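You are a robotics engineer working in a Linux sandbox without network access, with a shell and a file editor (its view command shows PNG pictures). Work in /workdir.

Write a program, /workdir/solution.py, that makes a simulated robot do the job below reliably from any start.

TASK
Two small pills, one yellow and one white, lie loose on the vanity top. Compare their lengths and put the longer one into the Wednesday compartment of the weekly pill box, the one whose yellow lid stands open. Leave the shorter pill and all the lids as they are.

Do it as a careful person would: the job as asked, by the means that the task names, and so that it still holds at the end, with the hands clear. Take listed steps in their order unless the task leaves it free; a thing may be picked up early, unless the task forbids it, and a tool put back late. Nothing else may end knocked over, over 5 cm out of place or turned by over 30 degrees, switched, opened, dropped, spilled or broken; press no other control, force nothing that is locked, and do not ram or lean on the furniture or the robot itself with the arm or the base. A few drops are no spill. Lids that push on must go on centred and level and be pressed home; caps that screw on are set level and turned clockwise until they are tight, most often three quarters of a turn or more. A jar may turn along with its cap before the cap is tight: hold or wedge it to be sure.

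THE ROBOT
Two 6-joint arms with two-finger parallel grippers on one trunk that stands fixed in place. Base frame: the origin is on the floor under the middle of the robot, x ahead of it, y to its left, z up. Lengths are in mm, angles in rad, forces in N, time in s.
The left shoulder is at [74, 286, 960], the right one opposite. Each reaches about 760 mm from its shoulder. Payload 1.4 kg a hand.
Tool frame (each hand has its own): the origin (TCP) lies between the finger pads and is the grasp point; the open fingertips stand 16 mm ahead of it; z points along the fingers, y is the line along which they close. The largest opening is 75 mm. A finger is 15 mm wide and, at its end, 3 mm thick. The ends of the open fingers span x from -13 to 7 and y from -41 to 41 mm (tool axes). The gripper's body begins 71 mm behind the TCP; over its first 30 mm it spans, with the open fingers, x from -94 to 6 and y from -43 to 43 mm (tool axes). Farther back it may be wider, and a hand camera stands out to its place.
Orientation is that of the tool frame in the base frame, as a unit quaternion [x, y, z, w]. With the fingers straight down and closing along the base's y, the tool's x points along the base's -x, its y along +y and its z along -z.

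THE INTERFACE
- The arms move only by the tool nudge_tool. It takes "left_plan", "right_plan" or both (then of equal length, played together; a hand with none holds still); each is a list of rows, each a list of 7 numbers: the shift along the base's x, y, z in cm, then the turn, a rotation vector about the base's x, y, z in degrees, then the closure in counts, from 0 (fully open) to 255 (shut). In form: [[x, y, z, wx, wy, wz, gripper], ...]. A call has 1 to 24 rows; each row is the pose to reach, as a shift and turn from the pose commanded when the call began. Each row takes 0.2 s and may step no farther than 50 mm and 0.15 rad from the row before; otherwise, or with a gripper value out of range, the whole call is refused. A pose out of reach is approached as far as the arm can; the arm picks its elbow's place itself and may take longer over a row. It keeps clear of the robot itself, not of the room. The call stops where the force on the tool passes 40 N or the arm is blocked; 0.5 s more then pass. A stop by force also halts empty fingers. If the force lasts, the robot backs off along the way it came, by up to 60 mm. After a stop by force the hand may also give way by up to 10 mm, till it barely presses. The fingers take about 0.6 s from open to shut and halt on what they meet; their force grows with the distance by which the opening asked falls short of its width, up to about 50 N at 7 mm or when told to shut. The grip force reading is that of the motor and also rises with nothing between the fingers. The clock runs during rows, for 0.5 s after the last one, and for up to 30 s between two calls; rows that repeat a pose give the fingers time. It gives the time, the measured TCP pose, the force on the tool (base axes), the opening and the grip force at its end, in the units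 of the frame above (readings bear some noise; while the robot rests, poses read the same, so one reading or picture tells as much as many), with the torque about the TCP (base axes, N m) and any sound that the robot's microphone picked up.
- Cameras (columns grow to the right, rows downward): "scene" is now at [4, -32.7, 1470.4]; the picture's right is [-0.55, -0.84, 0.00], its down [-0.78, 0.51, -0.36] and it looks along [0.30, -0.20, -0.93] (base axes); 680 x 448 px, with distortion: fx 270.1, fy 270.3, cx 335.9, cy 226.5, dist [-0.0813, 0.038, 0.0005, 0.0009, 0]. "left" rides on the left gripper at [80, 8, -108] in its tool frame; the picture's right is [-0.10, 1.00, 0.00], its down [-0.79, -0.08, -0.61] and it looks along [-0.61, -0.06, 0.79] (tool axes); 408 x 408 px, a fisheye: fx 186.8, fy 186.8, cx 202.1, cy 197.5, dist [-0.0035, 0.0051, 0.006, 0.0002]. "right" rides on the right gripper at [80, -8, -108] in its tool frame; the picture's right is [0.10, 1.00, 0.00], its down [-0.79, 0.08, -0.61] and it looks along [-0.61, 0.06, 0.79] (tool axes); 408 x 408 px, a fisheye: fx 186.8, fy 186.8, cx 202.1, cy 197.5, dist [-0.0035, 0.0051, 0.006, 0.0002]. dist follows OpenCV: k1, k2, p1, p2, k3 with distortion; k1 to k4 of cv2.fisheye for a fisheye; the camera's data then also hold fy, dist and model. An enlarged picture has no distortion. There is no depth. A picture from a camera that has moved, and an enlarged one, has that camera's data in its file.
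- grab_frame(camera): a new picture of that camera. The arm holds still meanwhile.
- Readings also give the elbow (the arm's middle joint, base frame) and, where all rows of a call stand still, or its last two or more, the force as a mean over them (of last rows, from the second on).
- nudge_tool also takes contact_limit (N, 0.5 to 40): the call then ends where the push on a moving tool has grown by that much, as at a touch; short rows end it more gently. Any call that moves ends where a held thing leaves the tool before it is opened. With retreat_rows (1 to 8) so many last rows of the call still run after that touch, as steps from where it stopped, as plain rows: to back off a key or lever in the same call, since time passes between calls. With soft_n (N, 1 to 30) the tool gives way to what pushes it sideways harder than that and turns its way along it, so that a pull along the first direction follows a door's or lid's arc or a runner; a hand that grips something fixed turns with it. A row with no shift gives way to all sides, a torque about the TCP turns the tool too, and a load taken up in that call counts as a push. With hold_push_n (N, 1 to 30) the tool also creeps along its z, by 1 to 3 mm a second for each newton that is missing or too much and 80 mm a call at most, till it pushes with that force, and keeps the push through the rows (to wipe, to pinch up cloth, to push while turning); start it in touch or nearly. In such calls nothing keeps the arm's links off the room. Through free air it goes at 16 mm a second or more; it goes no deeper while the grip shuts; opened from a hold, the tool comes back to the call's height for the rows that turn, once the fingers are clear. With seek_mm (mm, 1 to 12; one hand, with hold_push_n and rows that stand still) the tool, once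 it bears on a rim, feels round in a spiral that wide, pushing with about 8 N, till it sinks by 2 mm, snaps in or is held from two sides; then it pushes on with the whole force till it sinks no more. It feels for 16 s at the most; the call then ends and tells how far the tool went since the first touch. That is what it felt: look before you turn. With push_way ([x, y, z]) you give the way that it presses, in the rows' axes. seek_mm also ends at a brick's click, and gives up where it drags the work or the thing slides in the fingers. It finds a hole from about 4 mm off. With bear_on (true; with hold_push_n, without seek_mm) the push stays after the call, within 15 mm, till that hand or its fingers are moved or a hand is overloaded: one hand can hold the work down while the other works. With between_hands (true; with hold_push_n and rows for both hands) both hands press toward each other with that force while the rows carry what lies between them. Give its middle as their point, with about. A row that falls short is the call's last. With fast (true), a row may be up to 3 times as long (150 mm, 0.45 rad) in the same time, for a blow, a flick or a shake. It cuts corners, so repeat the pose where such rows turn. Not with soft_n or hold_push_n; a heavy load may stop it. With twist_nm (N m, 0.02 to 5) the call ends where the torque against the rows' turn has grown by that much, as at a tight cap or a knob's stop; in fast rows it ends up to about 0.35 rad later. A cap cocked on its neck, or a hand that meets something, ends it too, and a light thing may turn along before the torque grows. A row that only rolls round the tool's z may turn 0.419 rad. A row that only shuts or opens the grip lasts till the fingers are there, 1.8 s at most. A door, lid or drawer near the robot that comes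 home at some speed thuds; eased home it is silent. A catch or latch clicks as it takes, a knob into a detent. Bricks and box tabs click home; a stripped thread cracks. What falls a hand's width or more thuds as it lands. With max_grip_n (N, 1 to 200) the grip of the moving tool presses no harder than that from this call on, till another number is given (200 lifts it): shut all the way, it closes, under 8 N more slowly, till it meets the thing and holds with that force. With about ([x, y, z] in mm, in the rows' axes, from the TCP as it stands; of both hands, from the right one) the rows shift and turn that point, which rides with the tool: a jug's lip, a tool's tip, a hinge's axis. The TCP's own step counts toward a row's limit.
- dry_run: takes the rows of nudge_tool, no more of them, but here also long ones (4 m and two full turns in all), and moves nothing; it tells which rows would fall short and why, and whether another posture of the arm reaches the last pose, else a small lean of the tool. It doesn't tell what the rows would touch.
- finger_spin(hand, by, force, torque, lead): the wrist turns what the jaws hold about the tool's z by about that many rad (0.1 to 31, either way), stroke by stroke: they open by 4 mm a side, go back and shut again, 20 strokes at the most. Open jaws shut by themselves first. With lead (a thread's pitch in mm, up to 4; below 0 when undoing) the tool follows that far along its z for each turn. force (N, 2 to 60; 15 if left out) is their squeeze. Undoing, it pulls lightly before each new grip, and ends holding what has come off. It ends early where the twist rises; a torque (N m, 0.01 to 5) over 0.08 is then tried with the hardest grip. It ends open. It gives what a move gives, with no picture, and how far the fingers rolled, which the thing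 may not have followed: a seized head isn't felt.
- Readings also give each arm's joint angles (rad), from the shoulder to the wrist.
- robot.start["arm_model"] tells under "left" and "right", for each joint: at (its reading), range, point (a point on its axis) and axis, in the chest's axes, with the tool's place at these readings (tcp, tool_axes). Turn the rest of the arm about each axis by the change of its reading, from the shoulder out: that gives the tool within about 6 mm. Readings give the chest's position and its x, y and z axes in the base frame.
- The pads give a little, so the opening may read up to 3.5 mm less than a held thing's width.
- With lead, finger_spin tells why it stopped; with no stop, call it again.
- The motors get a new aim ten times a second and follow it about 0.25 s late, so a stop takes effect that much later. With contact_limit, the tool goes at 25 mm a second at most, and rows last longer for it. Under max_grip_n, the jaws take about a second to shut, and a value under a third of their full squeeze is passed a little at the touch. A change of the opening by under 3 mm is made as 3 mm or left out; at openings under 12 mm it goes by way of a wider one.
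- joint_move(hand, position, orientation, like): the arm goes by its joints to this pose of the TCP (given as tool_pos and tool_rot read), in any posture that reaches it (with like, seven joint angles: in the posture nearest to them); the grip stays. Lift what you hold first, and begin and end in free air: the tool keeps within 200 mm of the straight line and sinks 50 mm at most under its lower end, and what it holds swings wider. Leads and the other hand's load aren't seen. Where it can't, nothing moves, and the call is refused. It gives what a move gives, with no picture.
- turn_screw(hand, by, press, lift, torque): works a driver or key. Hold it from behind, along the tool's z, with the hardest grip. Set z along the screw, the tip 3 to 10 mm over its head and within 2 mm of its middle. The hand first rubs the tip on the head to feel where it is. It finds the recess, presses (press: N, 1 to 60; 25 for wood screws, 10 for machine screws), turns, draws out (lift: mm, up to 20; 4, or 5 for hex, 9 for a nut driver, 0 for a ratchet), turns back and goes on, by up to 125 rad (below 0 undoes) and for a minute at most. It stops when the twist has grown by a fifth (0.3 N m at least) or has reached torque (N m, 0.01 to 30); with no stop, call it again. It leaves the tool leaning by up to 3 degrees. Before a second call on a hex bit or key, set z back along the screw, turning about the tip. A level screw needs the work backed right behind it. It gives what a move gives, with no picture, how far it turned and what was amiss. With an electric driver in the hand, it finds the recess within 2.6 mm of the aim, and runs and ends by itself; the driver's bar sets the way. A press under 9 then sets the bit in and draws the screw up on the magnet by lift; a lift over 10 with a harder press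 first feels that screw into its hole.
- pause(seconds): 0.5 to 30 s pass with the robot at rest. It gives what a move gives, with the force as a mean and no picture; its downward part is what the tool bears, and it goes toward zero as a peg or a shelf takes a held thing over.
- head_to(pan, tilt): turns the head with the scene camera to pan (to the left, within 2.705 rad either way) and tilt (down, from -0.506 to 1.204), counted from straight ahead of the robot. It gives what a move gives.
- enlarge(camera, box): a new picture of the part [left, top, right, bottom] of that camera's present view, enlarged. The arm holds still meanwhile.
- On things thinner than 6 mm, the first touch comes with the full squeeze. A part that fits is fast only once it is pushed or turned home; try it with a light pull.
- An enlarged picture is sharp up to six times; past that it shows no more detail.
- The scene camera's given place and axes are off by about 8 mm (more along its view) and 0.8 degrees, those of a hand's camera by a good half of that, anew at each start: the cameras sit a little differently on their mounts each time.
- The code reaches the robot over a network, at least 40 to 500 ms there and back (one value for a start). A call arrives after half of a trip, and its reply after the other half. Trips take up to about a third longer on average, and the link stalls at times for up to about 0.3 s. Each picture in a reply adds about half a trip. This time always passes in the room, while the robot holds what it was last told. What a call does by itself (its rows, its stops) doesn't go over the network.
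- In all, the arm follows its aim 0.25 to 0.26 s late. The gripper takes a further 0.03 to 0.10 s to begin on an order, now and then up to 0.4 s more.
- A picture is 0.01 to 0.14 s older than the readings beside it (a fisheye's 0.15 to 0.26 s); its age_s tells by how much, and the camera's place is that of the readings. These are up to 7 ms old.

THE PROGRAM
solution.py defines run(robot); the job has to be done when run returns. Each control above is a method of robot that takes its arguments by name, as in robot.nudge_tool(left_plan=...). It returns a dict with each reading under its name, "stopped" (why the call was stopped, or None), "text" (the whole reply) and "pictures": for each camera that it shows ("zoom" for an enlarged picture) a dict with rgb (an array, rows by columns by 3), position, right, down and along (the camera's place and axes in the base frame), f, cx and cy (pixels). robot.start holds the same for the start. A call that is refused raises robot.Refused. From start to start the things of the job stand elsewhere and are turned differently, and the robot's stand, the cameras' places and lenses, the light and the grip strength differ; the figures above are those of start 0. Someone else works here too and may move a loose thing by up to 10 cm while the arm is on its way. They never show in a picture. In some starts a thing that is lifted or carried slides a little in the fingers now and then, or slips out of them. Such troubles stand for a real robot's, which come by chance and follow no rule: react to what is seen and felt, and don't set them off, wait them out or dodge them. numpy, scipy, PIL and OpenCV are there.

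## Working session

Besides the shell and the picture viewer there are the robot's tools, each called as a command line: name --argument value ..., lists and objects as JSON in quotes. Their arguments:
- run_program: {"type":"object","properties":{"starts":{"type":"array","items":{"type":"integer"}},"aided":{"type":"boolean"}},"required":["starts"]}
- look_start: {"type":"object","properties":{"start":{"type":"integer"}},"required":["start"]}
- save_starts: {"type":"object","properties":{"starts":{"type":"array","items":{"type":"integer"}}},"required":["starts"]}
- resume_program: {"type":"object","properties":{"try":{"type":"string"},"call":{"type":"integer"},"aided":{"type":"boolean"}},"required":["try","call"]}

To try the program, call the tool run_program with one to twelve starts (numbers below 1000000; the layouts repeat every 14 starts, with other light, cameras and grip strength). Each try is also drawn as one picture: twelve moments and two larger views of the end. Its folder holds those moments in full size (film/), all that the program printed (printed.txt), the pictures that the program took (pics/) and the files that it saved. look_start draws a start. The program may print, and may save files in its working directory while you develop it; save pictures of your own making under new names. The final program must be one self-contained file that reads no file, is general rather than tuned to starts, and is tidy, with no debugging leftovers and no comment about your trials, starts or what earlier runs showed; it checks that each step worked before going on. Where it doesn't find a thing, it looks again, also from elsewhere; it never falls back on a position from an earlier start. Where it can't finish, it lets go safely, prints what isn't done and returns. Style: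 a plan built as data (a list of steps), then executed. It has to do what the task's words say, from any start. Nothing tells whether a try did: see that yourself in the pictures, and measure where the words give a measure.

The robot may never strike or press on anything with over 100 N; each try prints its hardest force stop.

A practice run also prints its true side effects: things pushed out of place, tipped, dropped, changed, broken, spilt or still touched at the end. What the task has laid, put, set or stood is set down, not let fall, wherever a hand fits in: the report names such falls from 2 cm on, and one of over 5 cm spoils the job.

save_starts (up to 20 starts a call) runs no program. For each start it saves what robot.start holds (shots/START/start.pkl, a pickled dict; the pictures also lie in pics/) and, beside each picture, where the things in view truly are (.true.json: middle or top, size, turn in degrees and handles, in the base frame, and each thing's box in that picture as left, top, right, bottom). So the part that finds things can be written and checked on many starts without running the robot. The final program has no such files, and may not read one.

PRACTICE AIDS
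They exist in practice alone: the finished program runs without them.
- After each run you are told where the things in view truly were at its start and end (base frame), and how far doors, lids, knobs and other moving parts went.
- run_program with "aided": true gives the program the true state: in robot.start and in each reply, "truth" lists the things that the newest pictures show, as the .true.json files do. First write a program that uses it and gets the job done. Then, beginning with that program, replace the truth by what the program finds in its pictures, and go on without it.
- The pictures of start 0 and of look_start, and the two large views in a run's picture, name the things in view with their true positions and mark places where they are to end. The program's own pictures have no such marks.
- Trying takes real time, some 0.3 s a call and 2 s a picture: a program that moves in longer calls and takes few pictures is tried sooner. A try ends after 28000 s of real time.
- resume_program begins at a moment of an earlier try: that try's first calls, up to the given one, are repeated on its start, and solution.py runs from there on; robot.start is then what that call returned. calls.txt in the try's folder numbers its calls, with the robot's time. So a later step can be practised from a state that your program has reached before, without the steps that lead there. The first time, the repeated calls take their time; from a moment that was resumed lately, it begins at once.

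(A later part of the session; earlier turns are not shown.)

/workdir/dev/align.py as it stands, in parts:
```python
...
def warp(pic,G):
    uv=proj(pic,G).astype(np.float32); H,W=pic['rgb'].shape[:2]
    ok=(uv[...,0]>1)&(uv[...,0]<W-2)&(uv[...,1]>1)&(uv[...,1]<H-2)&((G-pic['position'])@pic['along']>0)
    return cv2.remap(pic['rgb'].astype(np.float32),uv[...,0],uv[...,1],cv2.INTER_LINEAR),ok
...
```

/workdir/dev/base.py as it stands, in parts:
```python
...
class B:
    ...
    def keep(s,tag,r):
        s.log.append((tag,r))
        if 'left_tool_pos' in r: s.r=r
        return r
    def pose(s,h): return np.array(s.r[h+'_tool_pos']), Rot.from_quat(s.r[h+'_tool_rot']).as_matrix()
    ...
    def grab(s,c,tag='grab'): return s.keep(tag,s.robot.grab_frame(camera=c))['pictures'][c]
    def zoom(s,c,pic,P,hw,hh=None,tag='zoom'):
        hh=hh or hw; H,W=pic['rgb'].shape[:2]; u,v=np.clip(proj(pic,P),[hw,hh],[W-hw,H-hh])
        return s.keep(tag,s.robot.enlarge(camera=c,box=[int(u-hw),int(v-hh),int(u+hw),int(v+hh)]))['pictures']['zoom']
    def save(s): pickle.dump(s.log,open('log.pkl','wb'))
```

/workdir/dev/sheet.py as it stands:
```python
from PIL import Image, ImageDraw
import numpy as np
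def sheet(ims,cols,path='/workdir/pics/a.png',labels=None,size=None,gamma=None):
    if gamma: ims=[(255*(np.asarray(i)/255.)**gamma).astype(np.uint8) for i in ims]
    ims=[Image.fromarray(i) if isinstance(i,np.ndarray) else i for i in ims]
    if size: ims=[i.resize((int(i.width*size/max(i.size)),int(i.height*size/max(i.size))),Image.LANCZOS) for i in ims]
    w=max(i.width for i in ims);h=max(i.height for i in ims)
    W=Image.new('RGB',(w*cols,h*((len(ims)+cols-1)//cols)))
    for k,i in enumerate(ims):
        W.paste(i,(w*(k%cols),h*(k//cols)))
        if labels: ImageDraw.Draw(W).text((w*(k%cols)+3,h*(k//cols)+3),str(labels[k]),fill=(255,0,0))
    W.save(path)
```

```bash
cd /workdir
python3 - <<'EOF'
import sys; sys.path.insert(0,'dev')
from align import *
from sheet import *
log=pickle.load(open('runs/010_start8/log.pkl','rb'))
z=[r['pictures']['zoom'] for t,r in log if t=='boxzoom'][0]
v=[r['pictures']['zoom'] for t,r in log if t=='view']
c=[r['pictures']['zoom'] for t,r in log if t=='cal']
a=np.radians(-98); u=np.array([np.cos(a),np.sin(a),0]); w=np.array([-np.sin(a),np.cos(a),0])
s,t=np.meshgrid(np.arange(-120,120,0.2),np.arange(50,-50,-0.2))
G=np.array([481,-115,825.])+s[...,None]*u+t[...,None]*w
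im=warp(z,G)[0].astype(np.uint8).copy()
for i in range(0,1200,50):
    for j in range(0,500,50): cv2.circle(im,(i,j),1,(0,0,0),-1)
low=np.hstack([v[0]['rgb'],v[1]['rgb'],c[1]['rgb']])[:,:1200]
Image.fromarray(np.vstack([im,low])).save('pics/a.png')
EOF
```

```text
(no output)
```

View /workdir/pics/a.png

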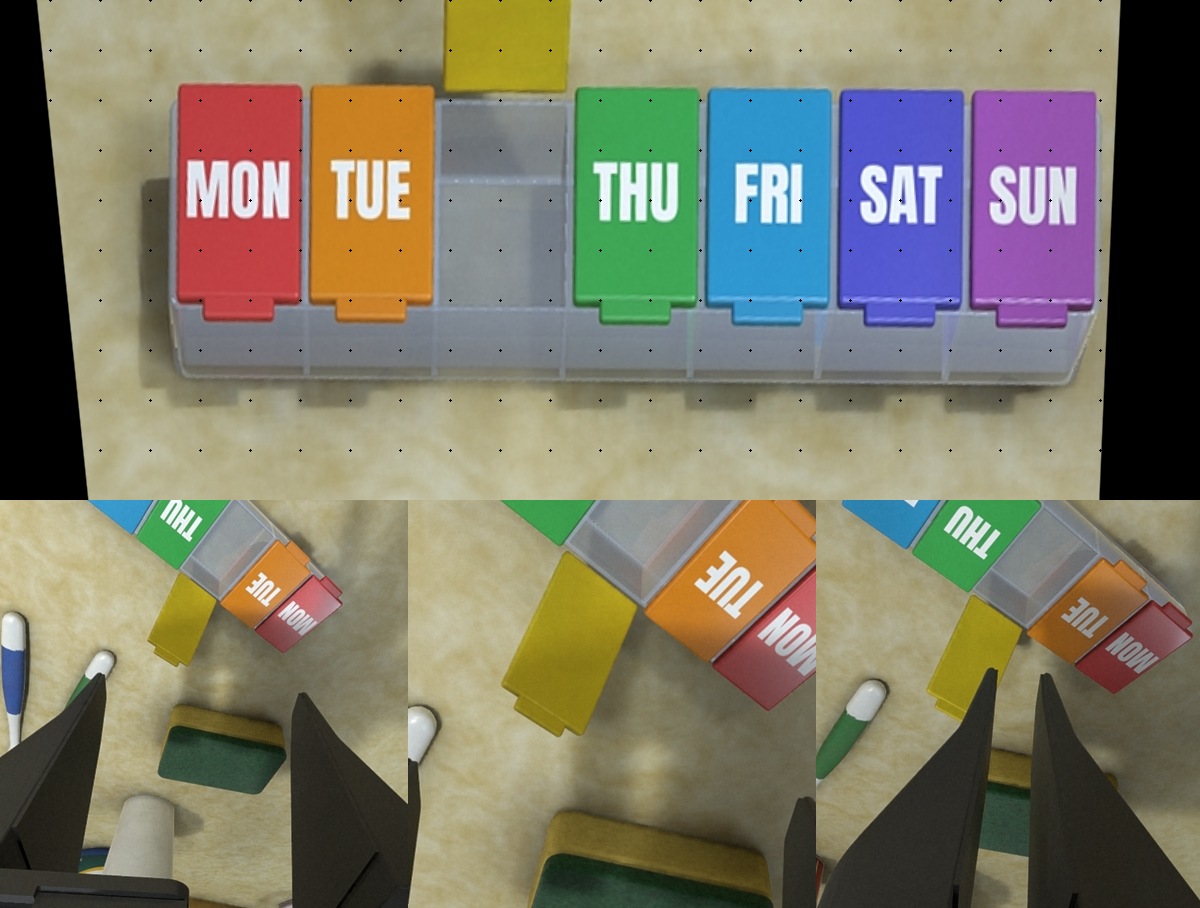

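```bash
cd /workdir; echo ------; cat dev/base.py; echo ------; cat dev/kin.py; echo ------; cat dev/align.py; echo -----; cat dev/sheet.py; echo ------; cat solution.py; ls runs dev
```

```text
------
import numpy as np, pickle, json, cv2
from scipy.spatial.transform import Rotation as Rot
def proj(p, P):
    d = np.asarray(P, float) - p['position']
    x, y, z = d @ p['right'], d @ p['down'], d @ p['along']
    if p.get('model') == 'fisheye':
        r = np.hypot(x, y); th = np.arctan2(r, z); k = p['dist']
        s = th*(1+k[0]*th**2+k[1]*th**4+k[2]*th**6+k[3]*th**8)/np.maximum(r,1e-9)
        return np.stack([p['cx']+p['f']*x*s, p['cy']+p['fy']*y*s],-1)
    x, y = x/z, y/z
    s = 1
    if 'dist' in p:
        k = p['dist']; r2 = x*x+y*y; s = 1+k[0]*r2+k[1]*r2*r2
    return np.stack([p['cx']+p['f']*x*s, p['cy']+p.get('fy',p['f'])*y*s],-1)
R0=np.diag([-1.,1,-1])
def Rz(a): return Rot.from_euler('z',a,degrees=True).as_matrix()
def Ry(a): return Rot.from_euler('y',a,degrees=True).as_matrix()
def Rx(a): return Rot.from_euler('x',a,degrees=True).as_matrix()
class B:
    def __init__(s, robot):
        s.robot=robot; s.r=robot.start; s.log=[('start',robot.start)]; s.grip={'left':0,'right':0}
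    def keep(s,tag,r):
        s.log.append((tag,r))
        if 'left_tool_pos' in r: s.r=r
        return r
    def pose(s,h): return np.array(s.r[h+'_tool_pos']), Rot.from_quat(s.r[h+'_tool_rot']).as_matrix()
    def move(s,h,p=None,R=None,grip=None,step=30,hold=1,tag='move',**kw):
        p0,Ra=s.pose(h)
        d=np.zeros(3) if p is None else np.array(p)-p0
        w=np.zeros(3) if R is None else Rot.from_matrix(R@Ra.T).as_rotvec()
        return s.shift(h,d,w,grip,step,hold,tag,**kw)
    def shift(s,h,d,w=np.zeros(3),grip=None,step=30,hold=1,tag='shift',**kw):
        d=np.array(d,float)
        if grip is not None: s.grip[h]=grip
        n=int(min(24-hold,max(1,np.ceil(np.linalg.norm(d)/step),np.ceil(np.linalg.norm(w)/0.12))))
        rows=[[*(d*f/10),*np.degrees(w*f),s.grip[h]] for f in list(np.arange(1,n+1)/n)+[1]*hold]
        r=s.keep(tag,s.robot.nudge_tool(**{h+'_plan':[[float(v) for v in x] for x in rows]},**kw))
        print(tag,h,r['time_s'],'d',d.round(1),'->',r[h+'_tool_pos'],'F',r[h+'_wrist_force'],'gap',r[h+'_finger_gap'],r[h+'_grip_force'],r['stopped'])
        ex=[l for l in r['text'].split('\n') if not l.startswith(('time_s','left_','right_','chest','head ','left joints','right joints'))]
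        if ex: print('   ',ex)
        return r
    def grab(s,c,tag='grab'): return s.keep(tag,s.robot.grab_frame(camera=c))['pictures'][c]
    def zoom(s,c,pic,P,hw,hh=None,tag='zoom'):
        hh=hh or hw; H,W=pic['rgb'].shape[:2]; u,v=np.clip(proj(pic,P),[hw,hh],[W-hw,H-hh])
        return s.keep(tag,s.robot.enlarge(camera=c,box=[int(u-hw),int(v-hh),int(u+hw),int(v+hh)]))['pictures']['zoom']
    def save(s): pickle.dump(s.log,open('log.pkl','wb'))
------
import numpy as np
from scipy.spatial.transform import Rotation as Rot
class Kin:
    def __init__(s, model, chest):
        use=[i for i,r in enumerate(model['range']) if r[1]>r[0]]
        s.use=use
        s.q0=np.array(model['at'])[use]; s.lim=np.array(model['range'])[use]
        s.pt=np.array(model['point'])[use]+chest; ax=np.array(model['axis'])[use]; s.ax=ax/np.linalg.norm(ax,axis=1)[:,None]
        s.p0=np.array(model['tcp'])+chest; s.R0=Rot.from_matrix(np.array(model['tool_axes']).T).as_matrix()
    def fk(s,q):
        R=np.eye(3); t=np.zeros(3); A=[];P=[]
        Rs=Rot.from_rotvec(s.ax*(q-s.q0)[:,None]).as_matrix()
        for Ri,a,p in zip(Rs,s.ax,s.pt):
            A.append(R@a); P.append(R@p+t)
            t=t+R@(p-Ri@p); R=R@Ri
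        p=R@s.p0+t; A=np.array(A)
        return p,R@s.R0,np.vstack([np.cross(A,p-np.array(P)).T,A.T*200])
    def ik(s,p,R,q=None):
        q=s.q0.copy() if q is None else q.copy()
        for _ in range(60):
            pp,RR,J=s.fk(q)
            e=np.r_[p-pp,200*Rot.from_matrix(R@RR.T).as_rotvec()]
            if np.linalg.norm(e)<0.05: return q
            d=np.linalg.solve(J.T@J+25*np.eye(6),J.T@e)
            q=np.clip(q+d*min(1,0.4/np.abs(d).max()),s.lim[:,0],s.lim[:,1])
        return None
------
from base import *
RES=0.5; X0,Y0=240,-400; NX,NY=1000,1600
def grid(x0,y0,nx,ny,res=RES,z=800):
    X,Y=np.meshgrid(x0+res*np.arange(nx),y0+res*np.arange(ny),indexing='ij')
    return np.dstack([X,Y,np.full_like(X,z,dtype=float)])
def warp(pic,G):
    uv=proj(pic,G).astype(np.float32); H,W=pic['rgb'].shape[:2]
    ok=(uv[...,0]>1)&(uv[...,0]<W-2)&(uv[...,1]>1)&(uv[...,1]<H-2)&((G-pic['position'])@pic['along']>0)
    return cv2.remap(pic['rgb'].astype(np.float32),uv[...,0],uv[...,1],cv2.INTER_LINEAR),ok
def blur(a,s): return cv2.GaussianBlur(a,(0,0),s)
def feat(rgb,ok,mode,s1=1.5,s2=7):
    L=np.log(rgb+4)
    lum=L.mean(2); 
    c=L[...,0]-L[...,2]; g=L[...,0]-L[...,1]
    m=ok&(lum>np.percentile(lum[ok],70)-0.8)
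    m&=(np.abs(c-np.median(c[m]))<0.35)&(np.abs(g-np.median(g[m]))<0.12)
    m=cv2.erode(m.astype(np.uint8),np.ones((7,7))).astype(np.float32)
    f={'lum':lum,'b':L[...,2],'c':c,'mix':L[...,2]-0.7*L[...,0]}[mode]
    d=(blur(f*m,s1)/(blur(m,s1)+1e-4)-blur(f*m,s2)/(blur(m,s2)+1e-4))*m
    d=d/np.sqrt(blur(d*d,10)/(blur(m,10)+1e-4)+1e-6)
    return d.astype(np.float32),m
def make_map(tiles,mode,**kw):
    G=grid(X0,Y0,NX,NY); acc=np.zeros((NX,NY,3),np.float32); w=np.zeros((NX,NY),np.float32); F=w.copy()
    for t in tiles:
        im,ok=warp(t,G); f,m=feat(im,ok,mode,**kw)
        acc+=im*ok[...,None]; w+=ok; F+=f
    return acc/np.maximum(w,1)[...,None],F/np.maximum(w,1)
def locate(pic,F,mode,steps=(60,10,4),verbose=False,**kw):
    pic=dict(pic)
    for S in steps:
        c=pic['position']+pic['along']*(800-pic['position'][2])/pic['along'][2]
        c=0.7*c+0.3*pic['position']
        i0=int((c[0]-X0)/RES)-200; j0=int((c[1]-Y0)/RES)-200
        G=grid(X0+i0*RES,Y0+j0*RES,400,400)
        im,ok=warp(pic,G); f,m=feat(im,ok,mode,**kw)
        P=[];U=[];sc=[];h=28
        Fp=np.pad(F,400)
        for i in range(h,400-h,24):
            for j in range(h,400-h,24):
                if m[i-h:i+h+1,j-h:j+h+1].mean()<0.8: continue
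                a,b=i0+i+400,j0+j+400
                r=cv2.matchTemplate(Fp[a-h-S:a+h+S+1,b-h-S:b+h+S+1],f[i-h:i+h+1,j-h:j+h+1],cv2.TM_CCOEFF_NORMED)
                y,x=np.unravel_index(r.argmax(),r.shape)
                if not(0<y<2*S and 0<x<2*S): continue
                sub=lambda l,c,r:0.5*(l-r)/(l-2*c+r-1e-9)
                d=np.array([y-S+sub(*r[y-1:y+2,x]),x-S+sub(*r[y,x-1:x+2]),0])*RES
                P.append(G[i,j]+d);U.append(proj(pic,G[i,j]));sc.append(r.max())
        P=np.array(P);U=np.array(U)
        K=np.array([[pic['f'],0,pic['cx']],[0,pic['f'],pic['cy']],[0,0,1]])
        ok,rv,tv,inl=cv2.solvePnPRansac(P,U,K,None,reprojectionError=4 if S>20 else 1.5,iterationsCount=500,flags=cv2.SOLVEPNP_AP3P)
        inl=inl.ravel()
        Rc=np.array([pic['right'],pic['down'],pic['along']])
        rv,tv=cv2.solvePnPRefineLM(P[inl],U[inl],K,None,cv2.Rodrigues(Rc)[0],(-Rc@pic['position']).reshape(3,1))
        Rc=cv2.Rodrigues(rv)[0]; pic.update(position=(-Rc.T@tv).ravel(),right=Rc[0],down=Rc[1],along=Rc[2])
        res=np.linalg.norm(proj(pic,P[inl])-U[inl],axis=1)
        info=(len(P),len(inl),round(float(np.median(sc)),2),round(float(np.sqrt((res**2).mean())),2))
        if verbose: print(S,info)
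    return pic,info
-----
from PIL import Image, ImageDraw
import numpy as np
def sheet(ims,cols,path='/workdir/pics/a.png',labels=None,size=None,gamma=None):
    if gamma: ims=[(255*(np.asarray(i)/255.)**gamma).astype(np.uint8) for i in ims]
    ims=[Image.fromarray(i) if isinstance(i,np.ndarray) else i for i in ims]
    if size: ims=[i.resize((int(i.width*size/max(i.size)),int(i.height*size/max(i.size))),Image.LANCZOS) for i in ims]
    w=max(i.width for i in ims);h=max(i.height for i in ims)
    W=Image.new('RGB',(w*cols,h*((len(ims)+cols-1)//cols)))
    for k,i in enumerate(ims):
        W.paste(i,(w*(k%cols),h*(k//cols)))
        if labels: ImageDraw.Draw(W).text((w*(k%cols)+3,h*(k//cols)+3),str(labels[k]),fill=(255,0,0))
    W.save(path)
------
import numpy as np, pickle, json, cv2
from scipy.spatial.transform import Rotation as Rot
def proj(p, P):
    d = np.asarray(P, float) - p['position']
    x, y, z = d @ p['right'], d @ p['down'], d @ p['along']
    if p.get('model') == 'fisheye':
        r = np.hypot(x, y); th = np.arctan2(r, z); k = p['dist']
        s = th*(1+k[0]*th**2+k[1]*th**4+k[2]*th**6+k[3]*th**8)/np.maximum(r,1e-9)
        return np.stack([p['cx']+p['f']*x*s, p['cy']+p['fy']*y*s],-1)
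    x, y = x/z, y/z
    s = 1
    if 'dist' in p:
        k = p['dist']; r2 = x*x+y*y; s = 1+k[0]*r2+k[1]*r2*r2
    return np.stack([p['cx']+p['f']*x*s, p['cy']+p.get('fy',p['f'])*y*s],-1)
R0=np.diag([-1.,1,-1])
def Rz(a): return Rot.from_euler('z',a,degrees=True).as_matrix()
def Ry(a): return Rot.from_euler('y',a,degrees=True).as_matrix()
def Rx(a): return Rot.from_euler('x',a,degrees=True).as_matrix()
class B:
    def __init__(s, robot):
        s.robot=robot; s.r=robot.start; s.log=[('start',robot.start)]; s.grip={'left':0,'right':0}
    def keep(s,tag,r):
        s.log.append((tag,r))
        if 'left_tool_pos' in r: s.r=r
        return r
    def pose(s,h): return np.array(s.r[h+'_tool_pos']), Rot.from_quat(s.r[h+'_tool_rot']).as_matrix()
    def move(s,h,p=None,R=None,grip=None,step=30,hold=1,tag='move',**kw):
        p0,Ra=s.pose(h)
        d=np.zeros(3) if p is None else np.array(p)-p0
        w=np.zeros(3) if R is None else Rot.from_matrix(R@Ra.T).as_rotvec()
        return s.shift(h,d,w,grip,step,hold,tag,**kw)
    def shift(s,h,d,w=np.zeros(3),grip=None,step=30,hold=1,tag='shift',**kw):
        d=np.array(d,float)
        if grip is not None: s.grip[h]=grip
        n=int(min(24-hold,max(1,np.ceil(np.linalg.norm(d)/step),np.ceil(np.linalg.norm(w)/0.12))))
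        rows=[[*(d*f/10),*np.degrees(w*f),s.grip[h]] for f in list(np.arange(1,n+1)/n)+[1]*hold]
        r=s.keep(tag,s.robot.nudge_tool(**{h+'_plan':[[float(v) for v in x] for x in rows]},**kw))
        print(tag,h,r['time_s'],'d',d.round(1),'->',r[h+'_tool_pos'],'F',r[h+'_wrist_force'],'gap',r[h+'_finger_gap'],r[h+'_grip_force'],r['stopped'])
        ex=[l for l in r['text'].split('\n') if not l.startswith(('time_s','left_','right_','chest','head ','left joints','right joints'))]
        if ex: print('   ',ex)
        return r
    def grab(s,c,tag='grab'): return s.keep(tag,s.robot.grab_frame(camera=c))['pictures'][c]
    def zoom(s,c,pic,P,hw,hh=None,tag='zoom'):
        hh=hh or hw; H,W=pic['rgb'].shape[:2]; u,v=np.clip(proj(pic,P),[hw,hh],[W-hw,H-hh])
        return s.keep(tag,s.robot.enlarge(camera=c,box=[int(u-hw),int(v-hh),int(u+hw),int(v+hh)]))['pictures']['zoom']
    def save(s): pickle.dump(s.log,open('log.pkl','wb'))
import numpy as np
from scipy.spatial.transform import Rotation as Rot
class Kin:
    def __init__(s, model, chest):
        use=[i for i,r in enumerate(model['range']) if r[1]>r[0]]
        s.use=use
        s.q0=np.array(model['at'])[use]; s.lim=np.array(model['range'])[use]
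        s.pt=np.array(model['point'])[use]+chest; ax=np.array(model['axis'])[use]; s.ax=ax/np.linalg.norm(ax,axis=1)[:,None]
        s.p0=np.array(model['tcp'])+chest; s.R0=Rot.from_matrix(np.array(model['tool_axes']).T).as_matrix()
    def fk(s,q):
        R=np.eye(3); t=np.zeros(3); A=[];P=[]
        Rs=Rot.from_rotvec(s.ax*(q-s.q0)[:,None]).as_matrix()
        for Ri,a,p in zip(Rs,s.ax,s.pt):
            A.append(R@a); P.append(R@p+t)
            t=t+R@(p-Ri@p); R=R@Ri
        p=R@s.p0+t; A=np.array(A)
        return p,R@s.R0,np.vstack([np.cross(A,p-np.array(P)).T,A.T*200])
    def ik(s,p,R,q=None):
        q=s.q0.copy() if q is None else q.copy()
        for _ in range(60):
            pp,RR,J=s.fk(q)
            e=np.r_[p-pp,200*Rot.from_matrix(R@RR.T).as_rotvec()]
            if np.linalg.norm(e)<0.05: return q
            d=np.linalg.solve(J.T@J+25*np.eye(6),J.T@e)
            q=np.clip(q+d*min(1,0.4/np.abs(d).max()),s.lim[:,0],s.lim[:,1])
        return None
import itertools
np.set_printoptions(linewidth=200,suppress=True)
def run(robot):
    b=B(robot)
    h='right'
    k=Kin(robot.start['arm_model'][h],np.array(robot.start['chest position']))
    pc,Rc=b.pose(h); S={'p':pc,'R':Rc}
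    def send(qs):
        rows=[]
        for q in qs:
            p,R,_=k.fk(q); rows.append([*((p-S['p'])/10),*Rot.from_matrix(R@S['R'].T).as_rotvec(degrees=True),200])
        r=b.keep('fine',robot.nudge_tool(right_plan=[[float(x) for x in r] for r in rows])); S.update(p=p,R=R,q=qs[-1])
        return np.array(r[h+'_joint angles'])[k.use]
    b.move('left',[230,400,1000])
    R=Rz(25)@Ry(-12)@R0; P=np.array([450,-130,880.])
    q0=k.ik(pc,Rc); q1=k.ik(P,R)
    qm=send([q0+(q1-q0)*f for f in np.linspace(0.1,1,10)])
    rng=np.random.default_rng(0)
    band=np.array([5,13,10,9,7,6])/1000
    J=k.fk(q1)[2][:3]
    sg=np.array(min(itertools.product((1,-1),repeat=6),key=lambda s:np.linalg.norm(J@(band*s))))
    print(sg,J@(band*sg))
    def dith(A,Z,n,rep=1):
        return [band*sg*a*(-1)**i for i,a in enumerate(np.linspace(A,Z,n)) for _ in range(rep)]
    modes={'1.5-0':dith(1.5,0,22),'2.2-0.3':dith(2.2,0.3,22),'1.6-0.5':dith(1.6,0.5,22),'1.2-0.3':dith(1.2,0.3,22),'1.3-0.2x2':dith(1.3,0.2,11,2),'1.6-0.3n12':dith(1.6,0.3,12)}
    for name,d in modes.items():
        E=[];Q=[]
        for i in range(14):
            qt=k.ik(P+rng.uniform(-8,8,3),R,q1)
            qm=send([qt]+[qt+x for x in d]+[qt]); E.append(b.pose(h)[0]-k.fk(qt)[0]); Q.append((qm-qt)*1000)
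        E=np.array(E);Q=np.array(Q)
        print(name,'mean',E.mean(0).round(1),'std',E.std(0).round(2),'| q',Q.mean(0).round(0),Q.std(0).round(1))
    for A in (1,1.5,2.2):
        E=[]
        for i in range(6):
            send([q1+band*sg*A*(-1)**i]); E.append(b.pose(h)[0]-P)
        print('held peaks',A,np.round(E,1).tolist())
    b.save()
dev:
align.py
base.py
kin.py
sheet.py

runs:
002_start0
003_start0
003_start1
003_start2
003_start3
003_start4
003_start5
003_start6
004_start10
004_start11
004_start12
004_start13
004_start7
004_start8
004_start9
005_start1
005_start11
005_start12
005_start13
005_start2
005_start5
005_start6
005_start7
005_start9
006_start9
007_start9
008_start9
009_start2
010_start8
011_start13
011_start8
012_start12
```

View /workdir/start0/pics/000_scene.png

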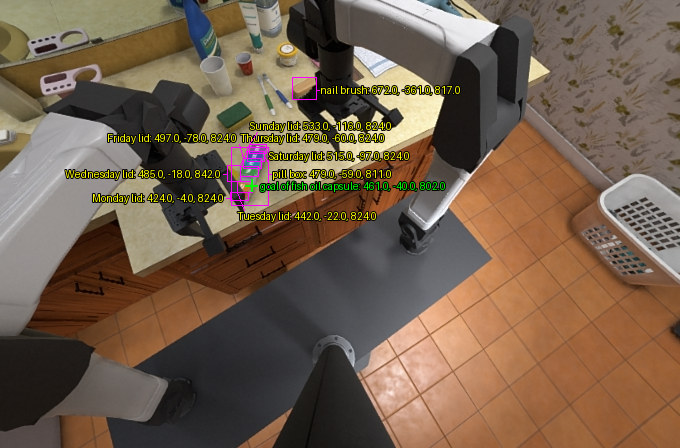

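```bash
cd /workdir; cat > /tmp/a.py <<'E'
import sys; sys.path.insert(0,'dev')
from base import *
from sheet import *
for run in ['009_start2','010_start8']:
    log=pickle.load(open(f'runs/{run}/log.pkl','rb'))
    print(run,[(i,t,list(r.get('pictures',{}))) for i,(t,r) in enumerate(log) if r.get('pictures')])
log=pickle.load(open('runs/010_start8/log.pkl','rb'))
ims=[];lab=[]
for i,(t,r) in enumerate(log):
    for k,p in r.get('pictures',{}).items():
        if i>0: ims.append(p['rgb']);lab.append(f'{i} {t}')
sheet(ims[:20],5,labels=lab,size=380)
print(log[0][1].keys())
print({k:v for k,v in log[0][1]['pictures']['right'].items() if k!='rgb'})
print(log[0][1]['arm_model']['right'])
E
python /tmp/a.py; ls runs/011_start13 runs/012_start12
```

```text
009_start2 [(0, 'start', ['scene', 'right', 'left']), (4, 'scene', ['scene']), (5, 'tile', ['zoom']), (6, 'tile', ['zoom']), (7, 'tile', ['zoom']), (8, 'tile', ['zoom']), (10, 'hand', ['right']), (11, 'cal', ['zoom']), (12, 'view', ['zoom']), (14, 'cal', ['zoom']), (16, 'cal', ['zoom']), (17, 'cal', ['zoom']), (19, 'view', ['zoom']), (21, 'view', ['zoom']), (23, 'view', ['zoom']), (25, 'view', ['zoom']), (27, 'view', ['zoom']), (29, 'view', ['zoom']), (31, 'view', ['zoom']), (33, 'view', ['zoom']), (35, 'view', ['zoom']), (37, 'view', ['zoom']), (39, 'view', ['zoom']), (41, 'view', ['zoom']), (43, 'view', ['zoom']), (45, 'view', ['zoom']), (47, 'view', ['zoom']), (49, 'view', ['zoom']), (51, 'view', ['zoom']), (53, 'view', ['zoom']), (55, 'view', ['zoom']), (57, 'view', ['zoom']), (59, 'view', ['zoom']), (61, 'view', ['zoom']), (63, 'view', ['zoom']), (65, 'view', ['zoom']), (67, 'view', ['zoom']), (69, 'view', ['zoom']), (71, 'view', ['zoom']), (73, 'view', ['zoom']), (75, 'view', ['zoom']), (77, 'view', ['zoom']), (79,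 'view', ['zoom']), (81, 'view', ['zoom']), (83, 'view', ['zoom']), (85, 'view', ['zoom']), (87, 'view', ['zoom']), (89, 'view', ['zoom']), (91, 'view', ['zoom']), (93, 'view', ['zoom']), (95, 'view', ['zoom']), (97, 'view', ['zoom']), (99, 'view', ['zoom']), (101, 'view', ['zoom'])]
010_start8 [(0, 'start', ['scene', 'right', 'left']), (4, 'scene', ['scene']), (5, 'tile', ['zoom']), (6, 'tile', ['zoom']), (7, 'tile', ['zoom']), (8, 'tile', ['zoom']), (9, 'boxzoom', ['zoom']), (11, 'cal', ['zoom']), (13, 'view', ['zoom']), (14, 'view', ['zoom']), (16, 'cal', ['zoom']), (17, 'cal', ['zoom'])]
dict_keys(['stopped', 'text', 'time_s', 'left_tool_pos', 'left_tool_rot', 'left_wrist_force', 'left_torque', 'left_finger_gap', 'left_grip_force', 'left_joint angles', 'left_elbow', 'right_tool_pos', 'right_tool_rot', 'right_wrist_force', 'right_torque', 'right_finger_gap', 'right_grip_force', 'right_joint angles', 'right_elbow', 'chest position', 'chest axes', 'head pan, tilt', 'truth', 'pictures', 'arm_model'])
{'position': array([ 207.4, -175.7, 1120.9]), 'right': array([-0.0986,  0.9951,  0.0082]), 'down': array([0.7875, 0.073 , 0.612 ]), 'along': array([ 0.6083,  0.0668, -0.7909]), 'f': 186.8, 'cx': 202.1, 'cy': 197.5, 'fy': 186.8, 'dist': array([-0.0035,  0.0051,  0.006 ,  0.0002]), 'model': 'fisheye', 'age_s': 0.221}
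{'at': [0.44977, 0.11973, 0.0, 1.56731, 1.45351, 1.56242, 0.44942], 'range': [[-2.58309, 3.01942], [-1.53589, 2.05949], [0.0, 0.0], [0.03491, 3.05433], [-1.53589, 1.53589], [0.03491, 3.10669], [-2.05949, 2.05949]], 'point': [[60.0, -300.0, -40.9], [78.0, -291.3, 0.0], [78.0, -291.3, 0.0], [106.4, -277.6, 262.1], [331.8, -168.8, 293.3], [367.5, -151.6, 219.3], [331.8, -168.5, 184.0]], 'axis': [[0.0, 0.0, 1.0], [-0.4347, 0.9006, 0.0], [0.0, 0.0, 0.0], [-0.4347, 0.9006, 0.0], [-0.4347, 0.9006, 0.0], [-0.9006, -0.4347, -0.0011], [-0.0027, 0.008, -1.0]], 'slides': [False, False, False, False, False, False, False], 'tcp': [287.5, -167.4, 53.1], 'tool_axes': [[-1.0, -0.0004, 0.0027], [-0.0004, 1.0, 0.008], [-0.0027, 0.008, -1.0]]}
runs/011_start13:
calls.txt
film
film.png
pics
printed.txt
solution.py

runs/012_start12:
calls.txt
film
film.png
log.pkl
pics
printed.txt
solution.py
```

View /workdir/pics/a.png

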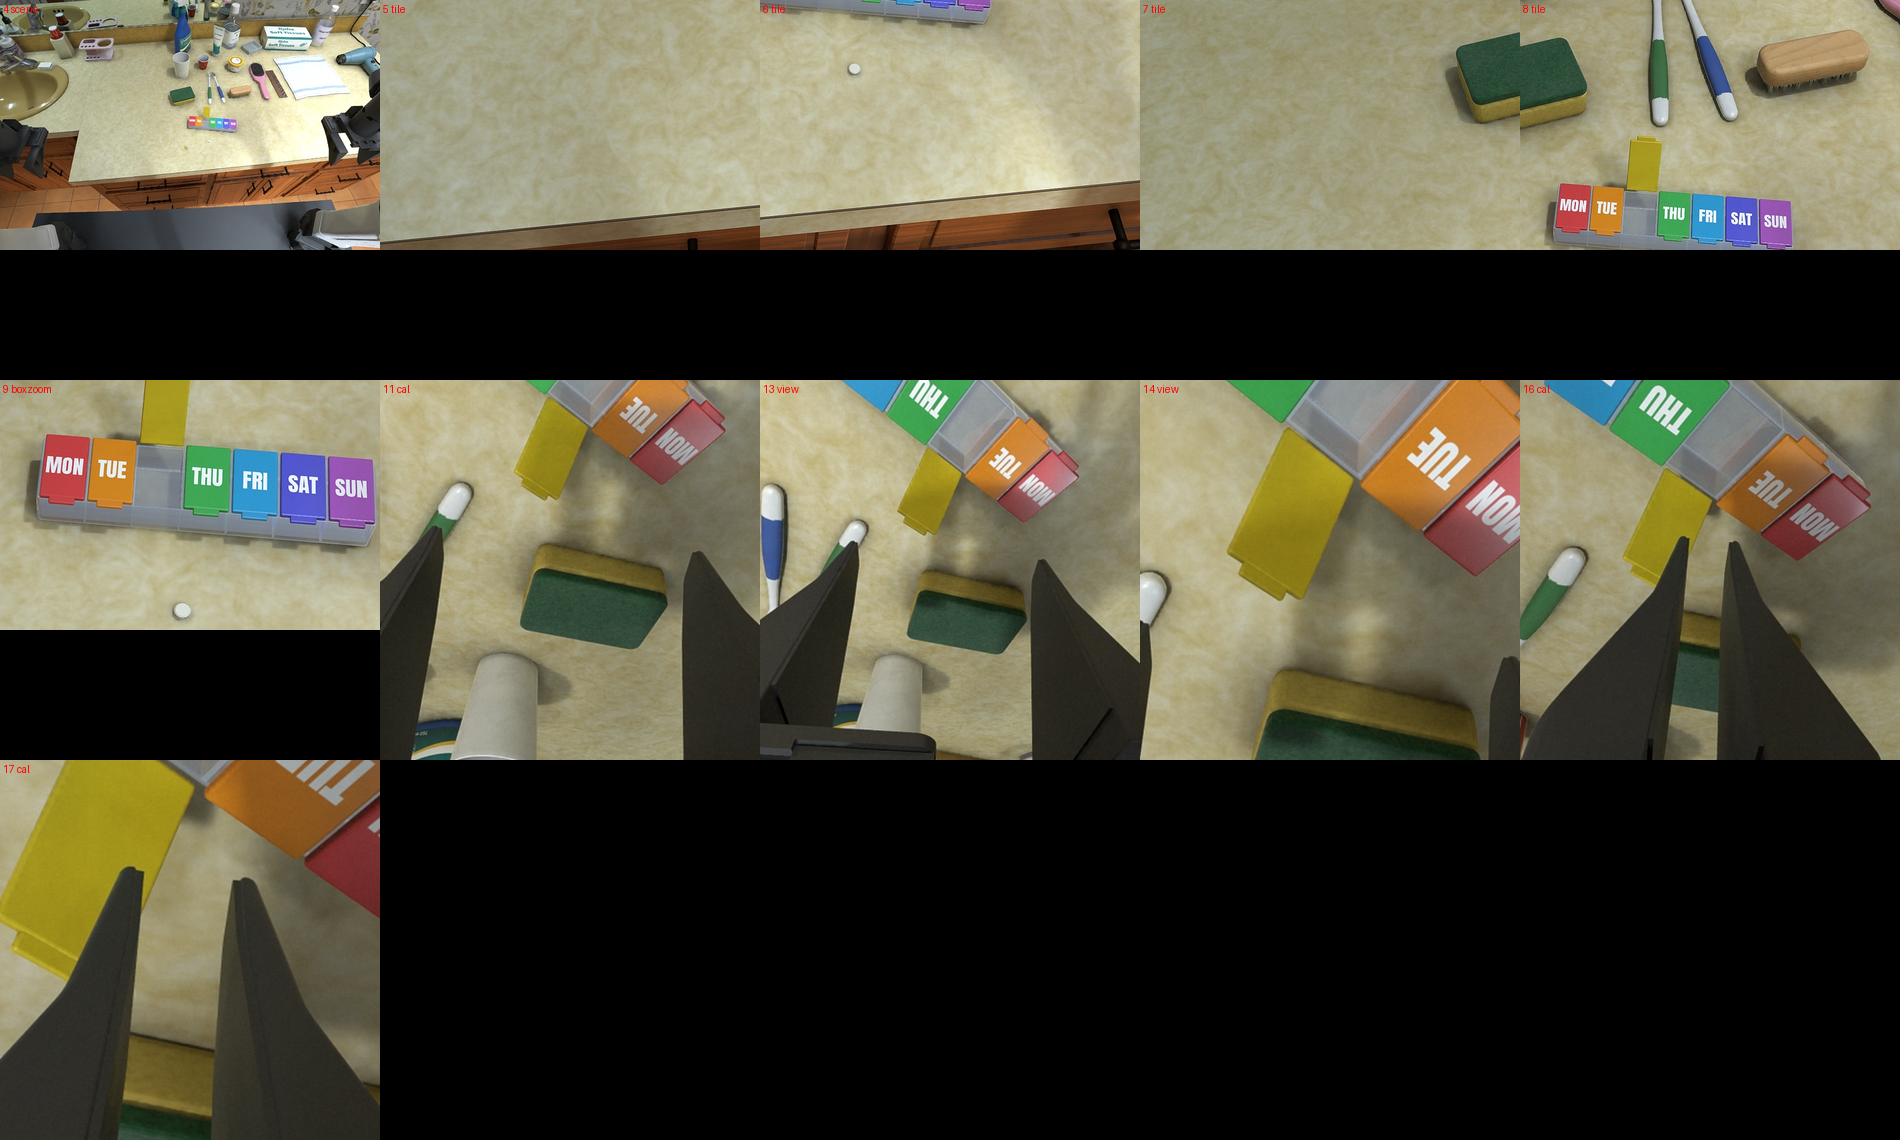

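```bash
cd /workdir; cat dev/base.py > solution.py; cat >> solution.py <<'E'
def run(robot):
    b=B(robot)
    rows={}
    for h,P in (('left',[230,400,1000]),('right',[230,-420,1000])):
        d=np.array(P)-b.pose(h)[0]
        rows[h+'_plan']=[[*map(float,d*f/10),0,0,0,0] for f in np.linspace(0.06,1,16)]
    b.keep('park',robot.nudge_tool(**rows))
    b.keep('head',robot.head_to(pan=0,tilt=0.98))
    pic=b.grab('scene','scene')
    for x,ys in ((370,(250,0,-250)),(610,(270,0,-270))):
        for y in ys:
            b.zoom('scene',pic,[x,y,800],64,42,'tile')
    b.save()
E
```

```text
(no output)
```

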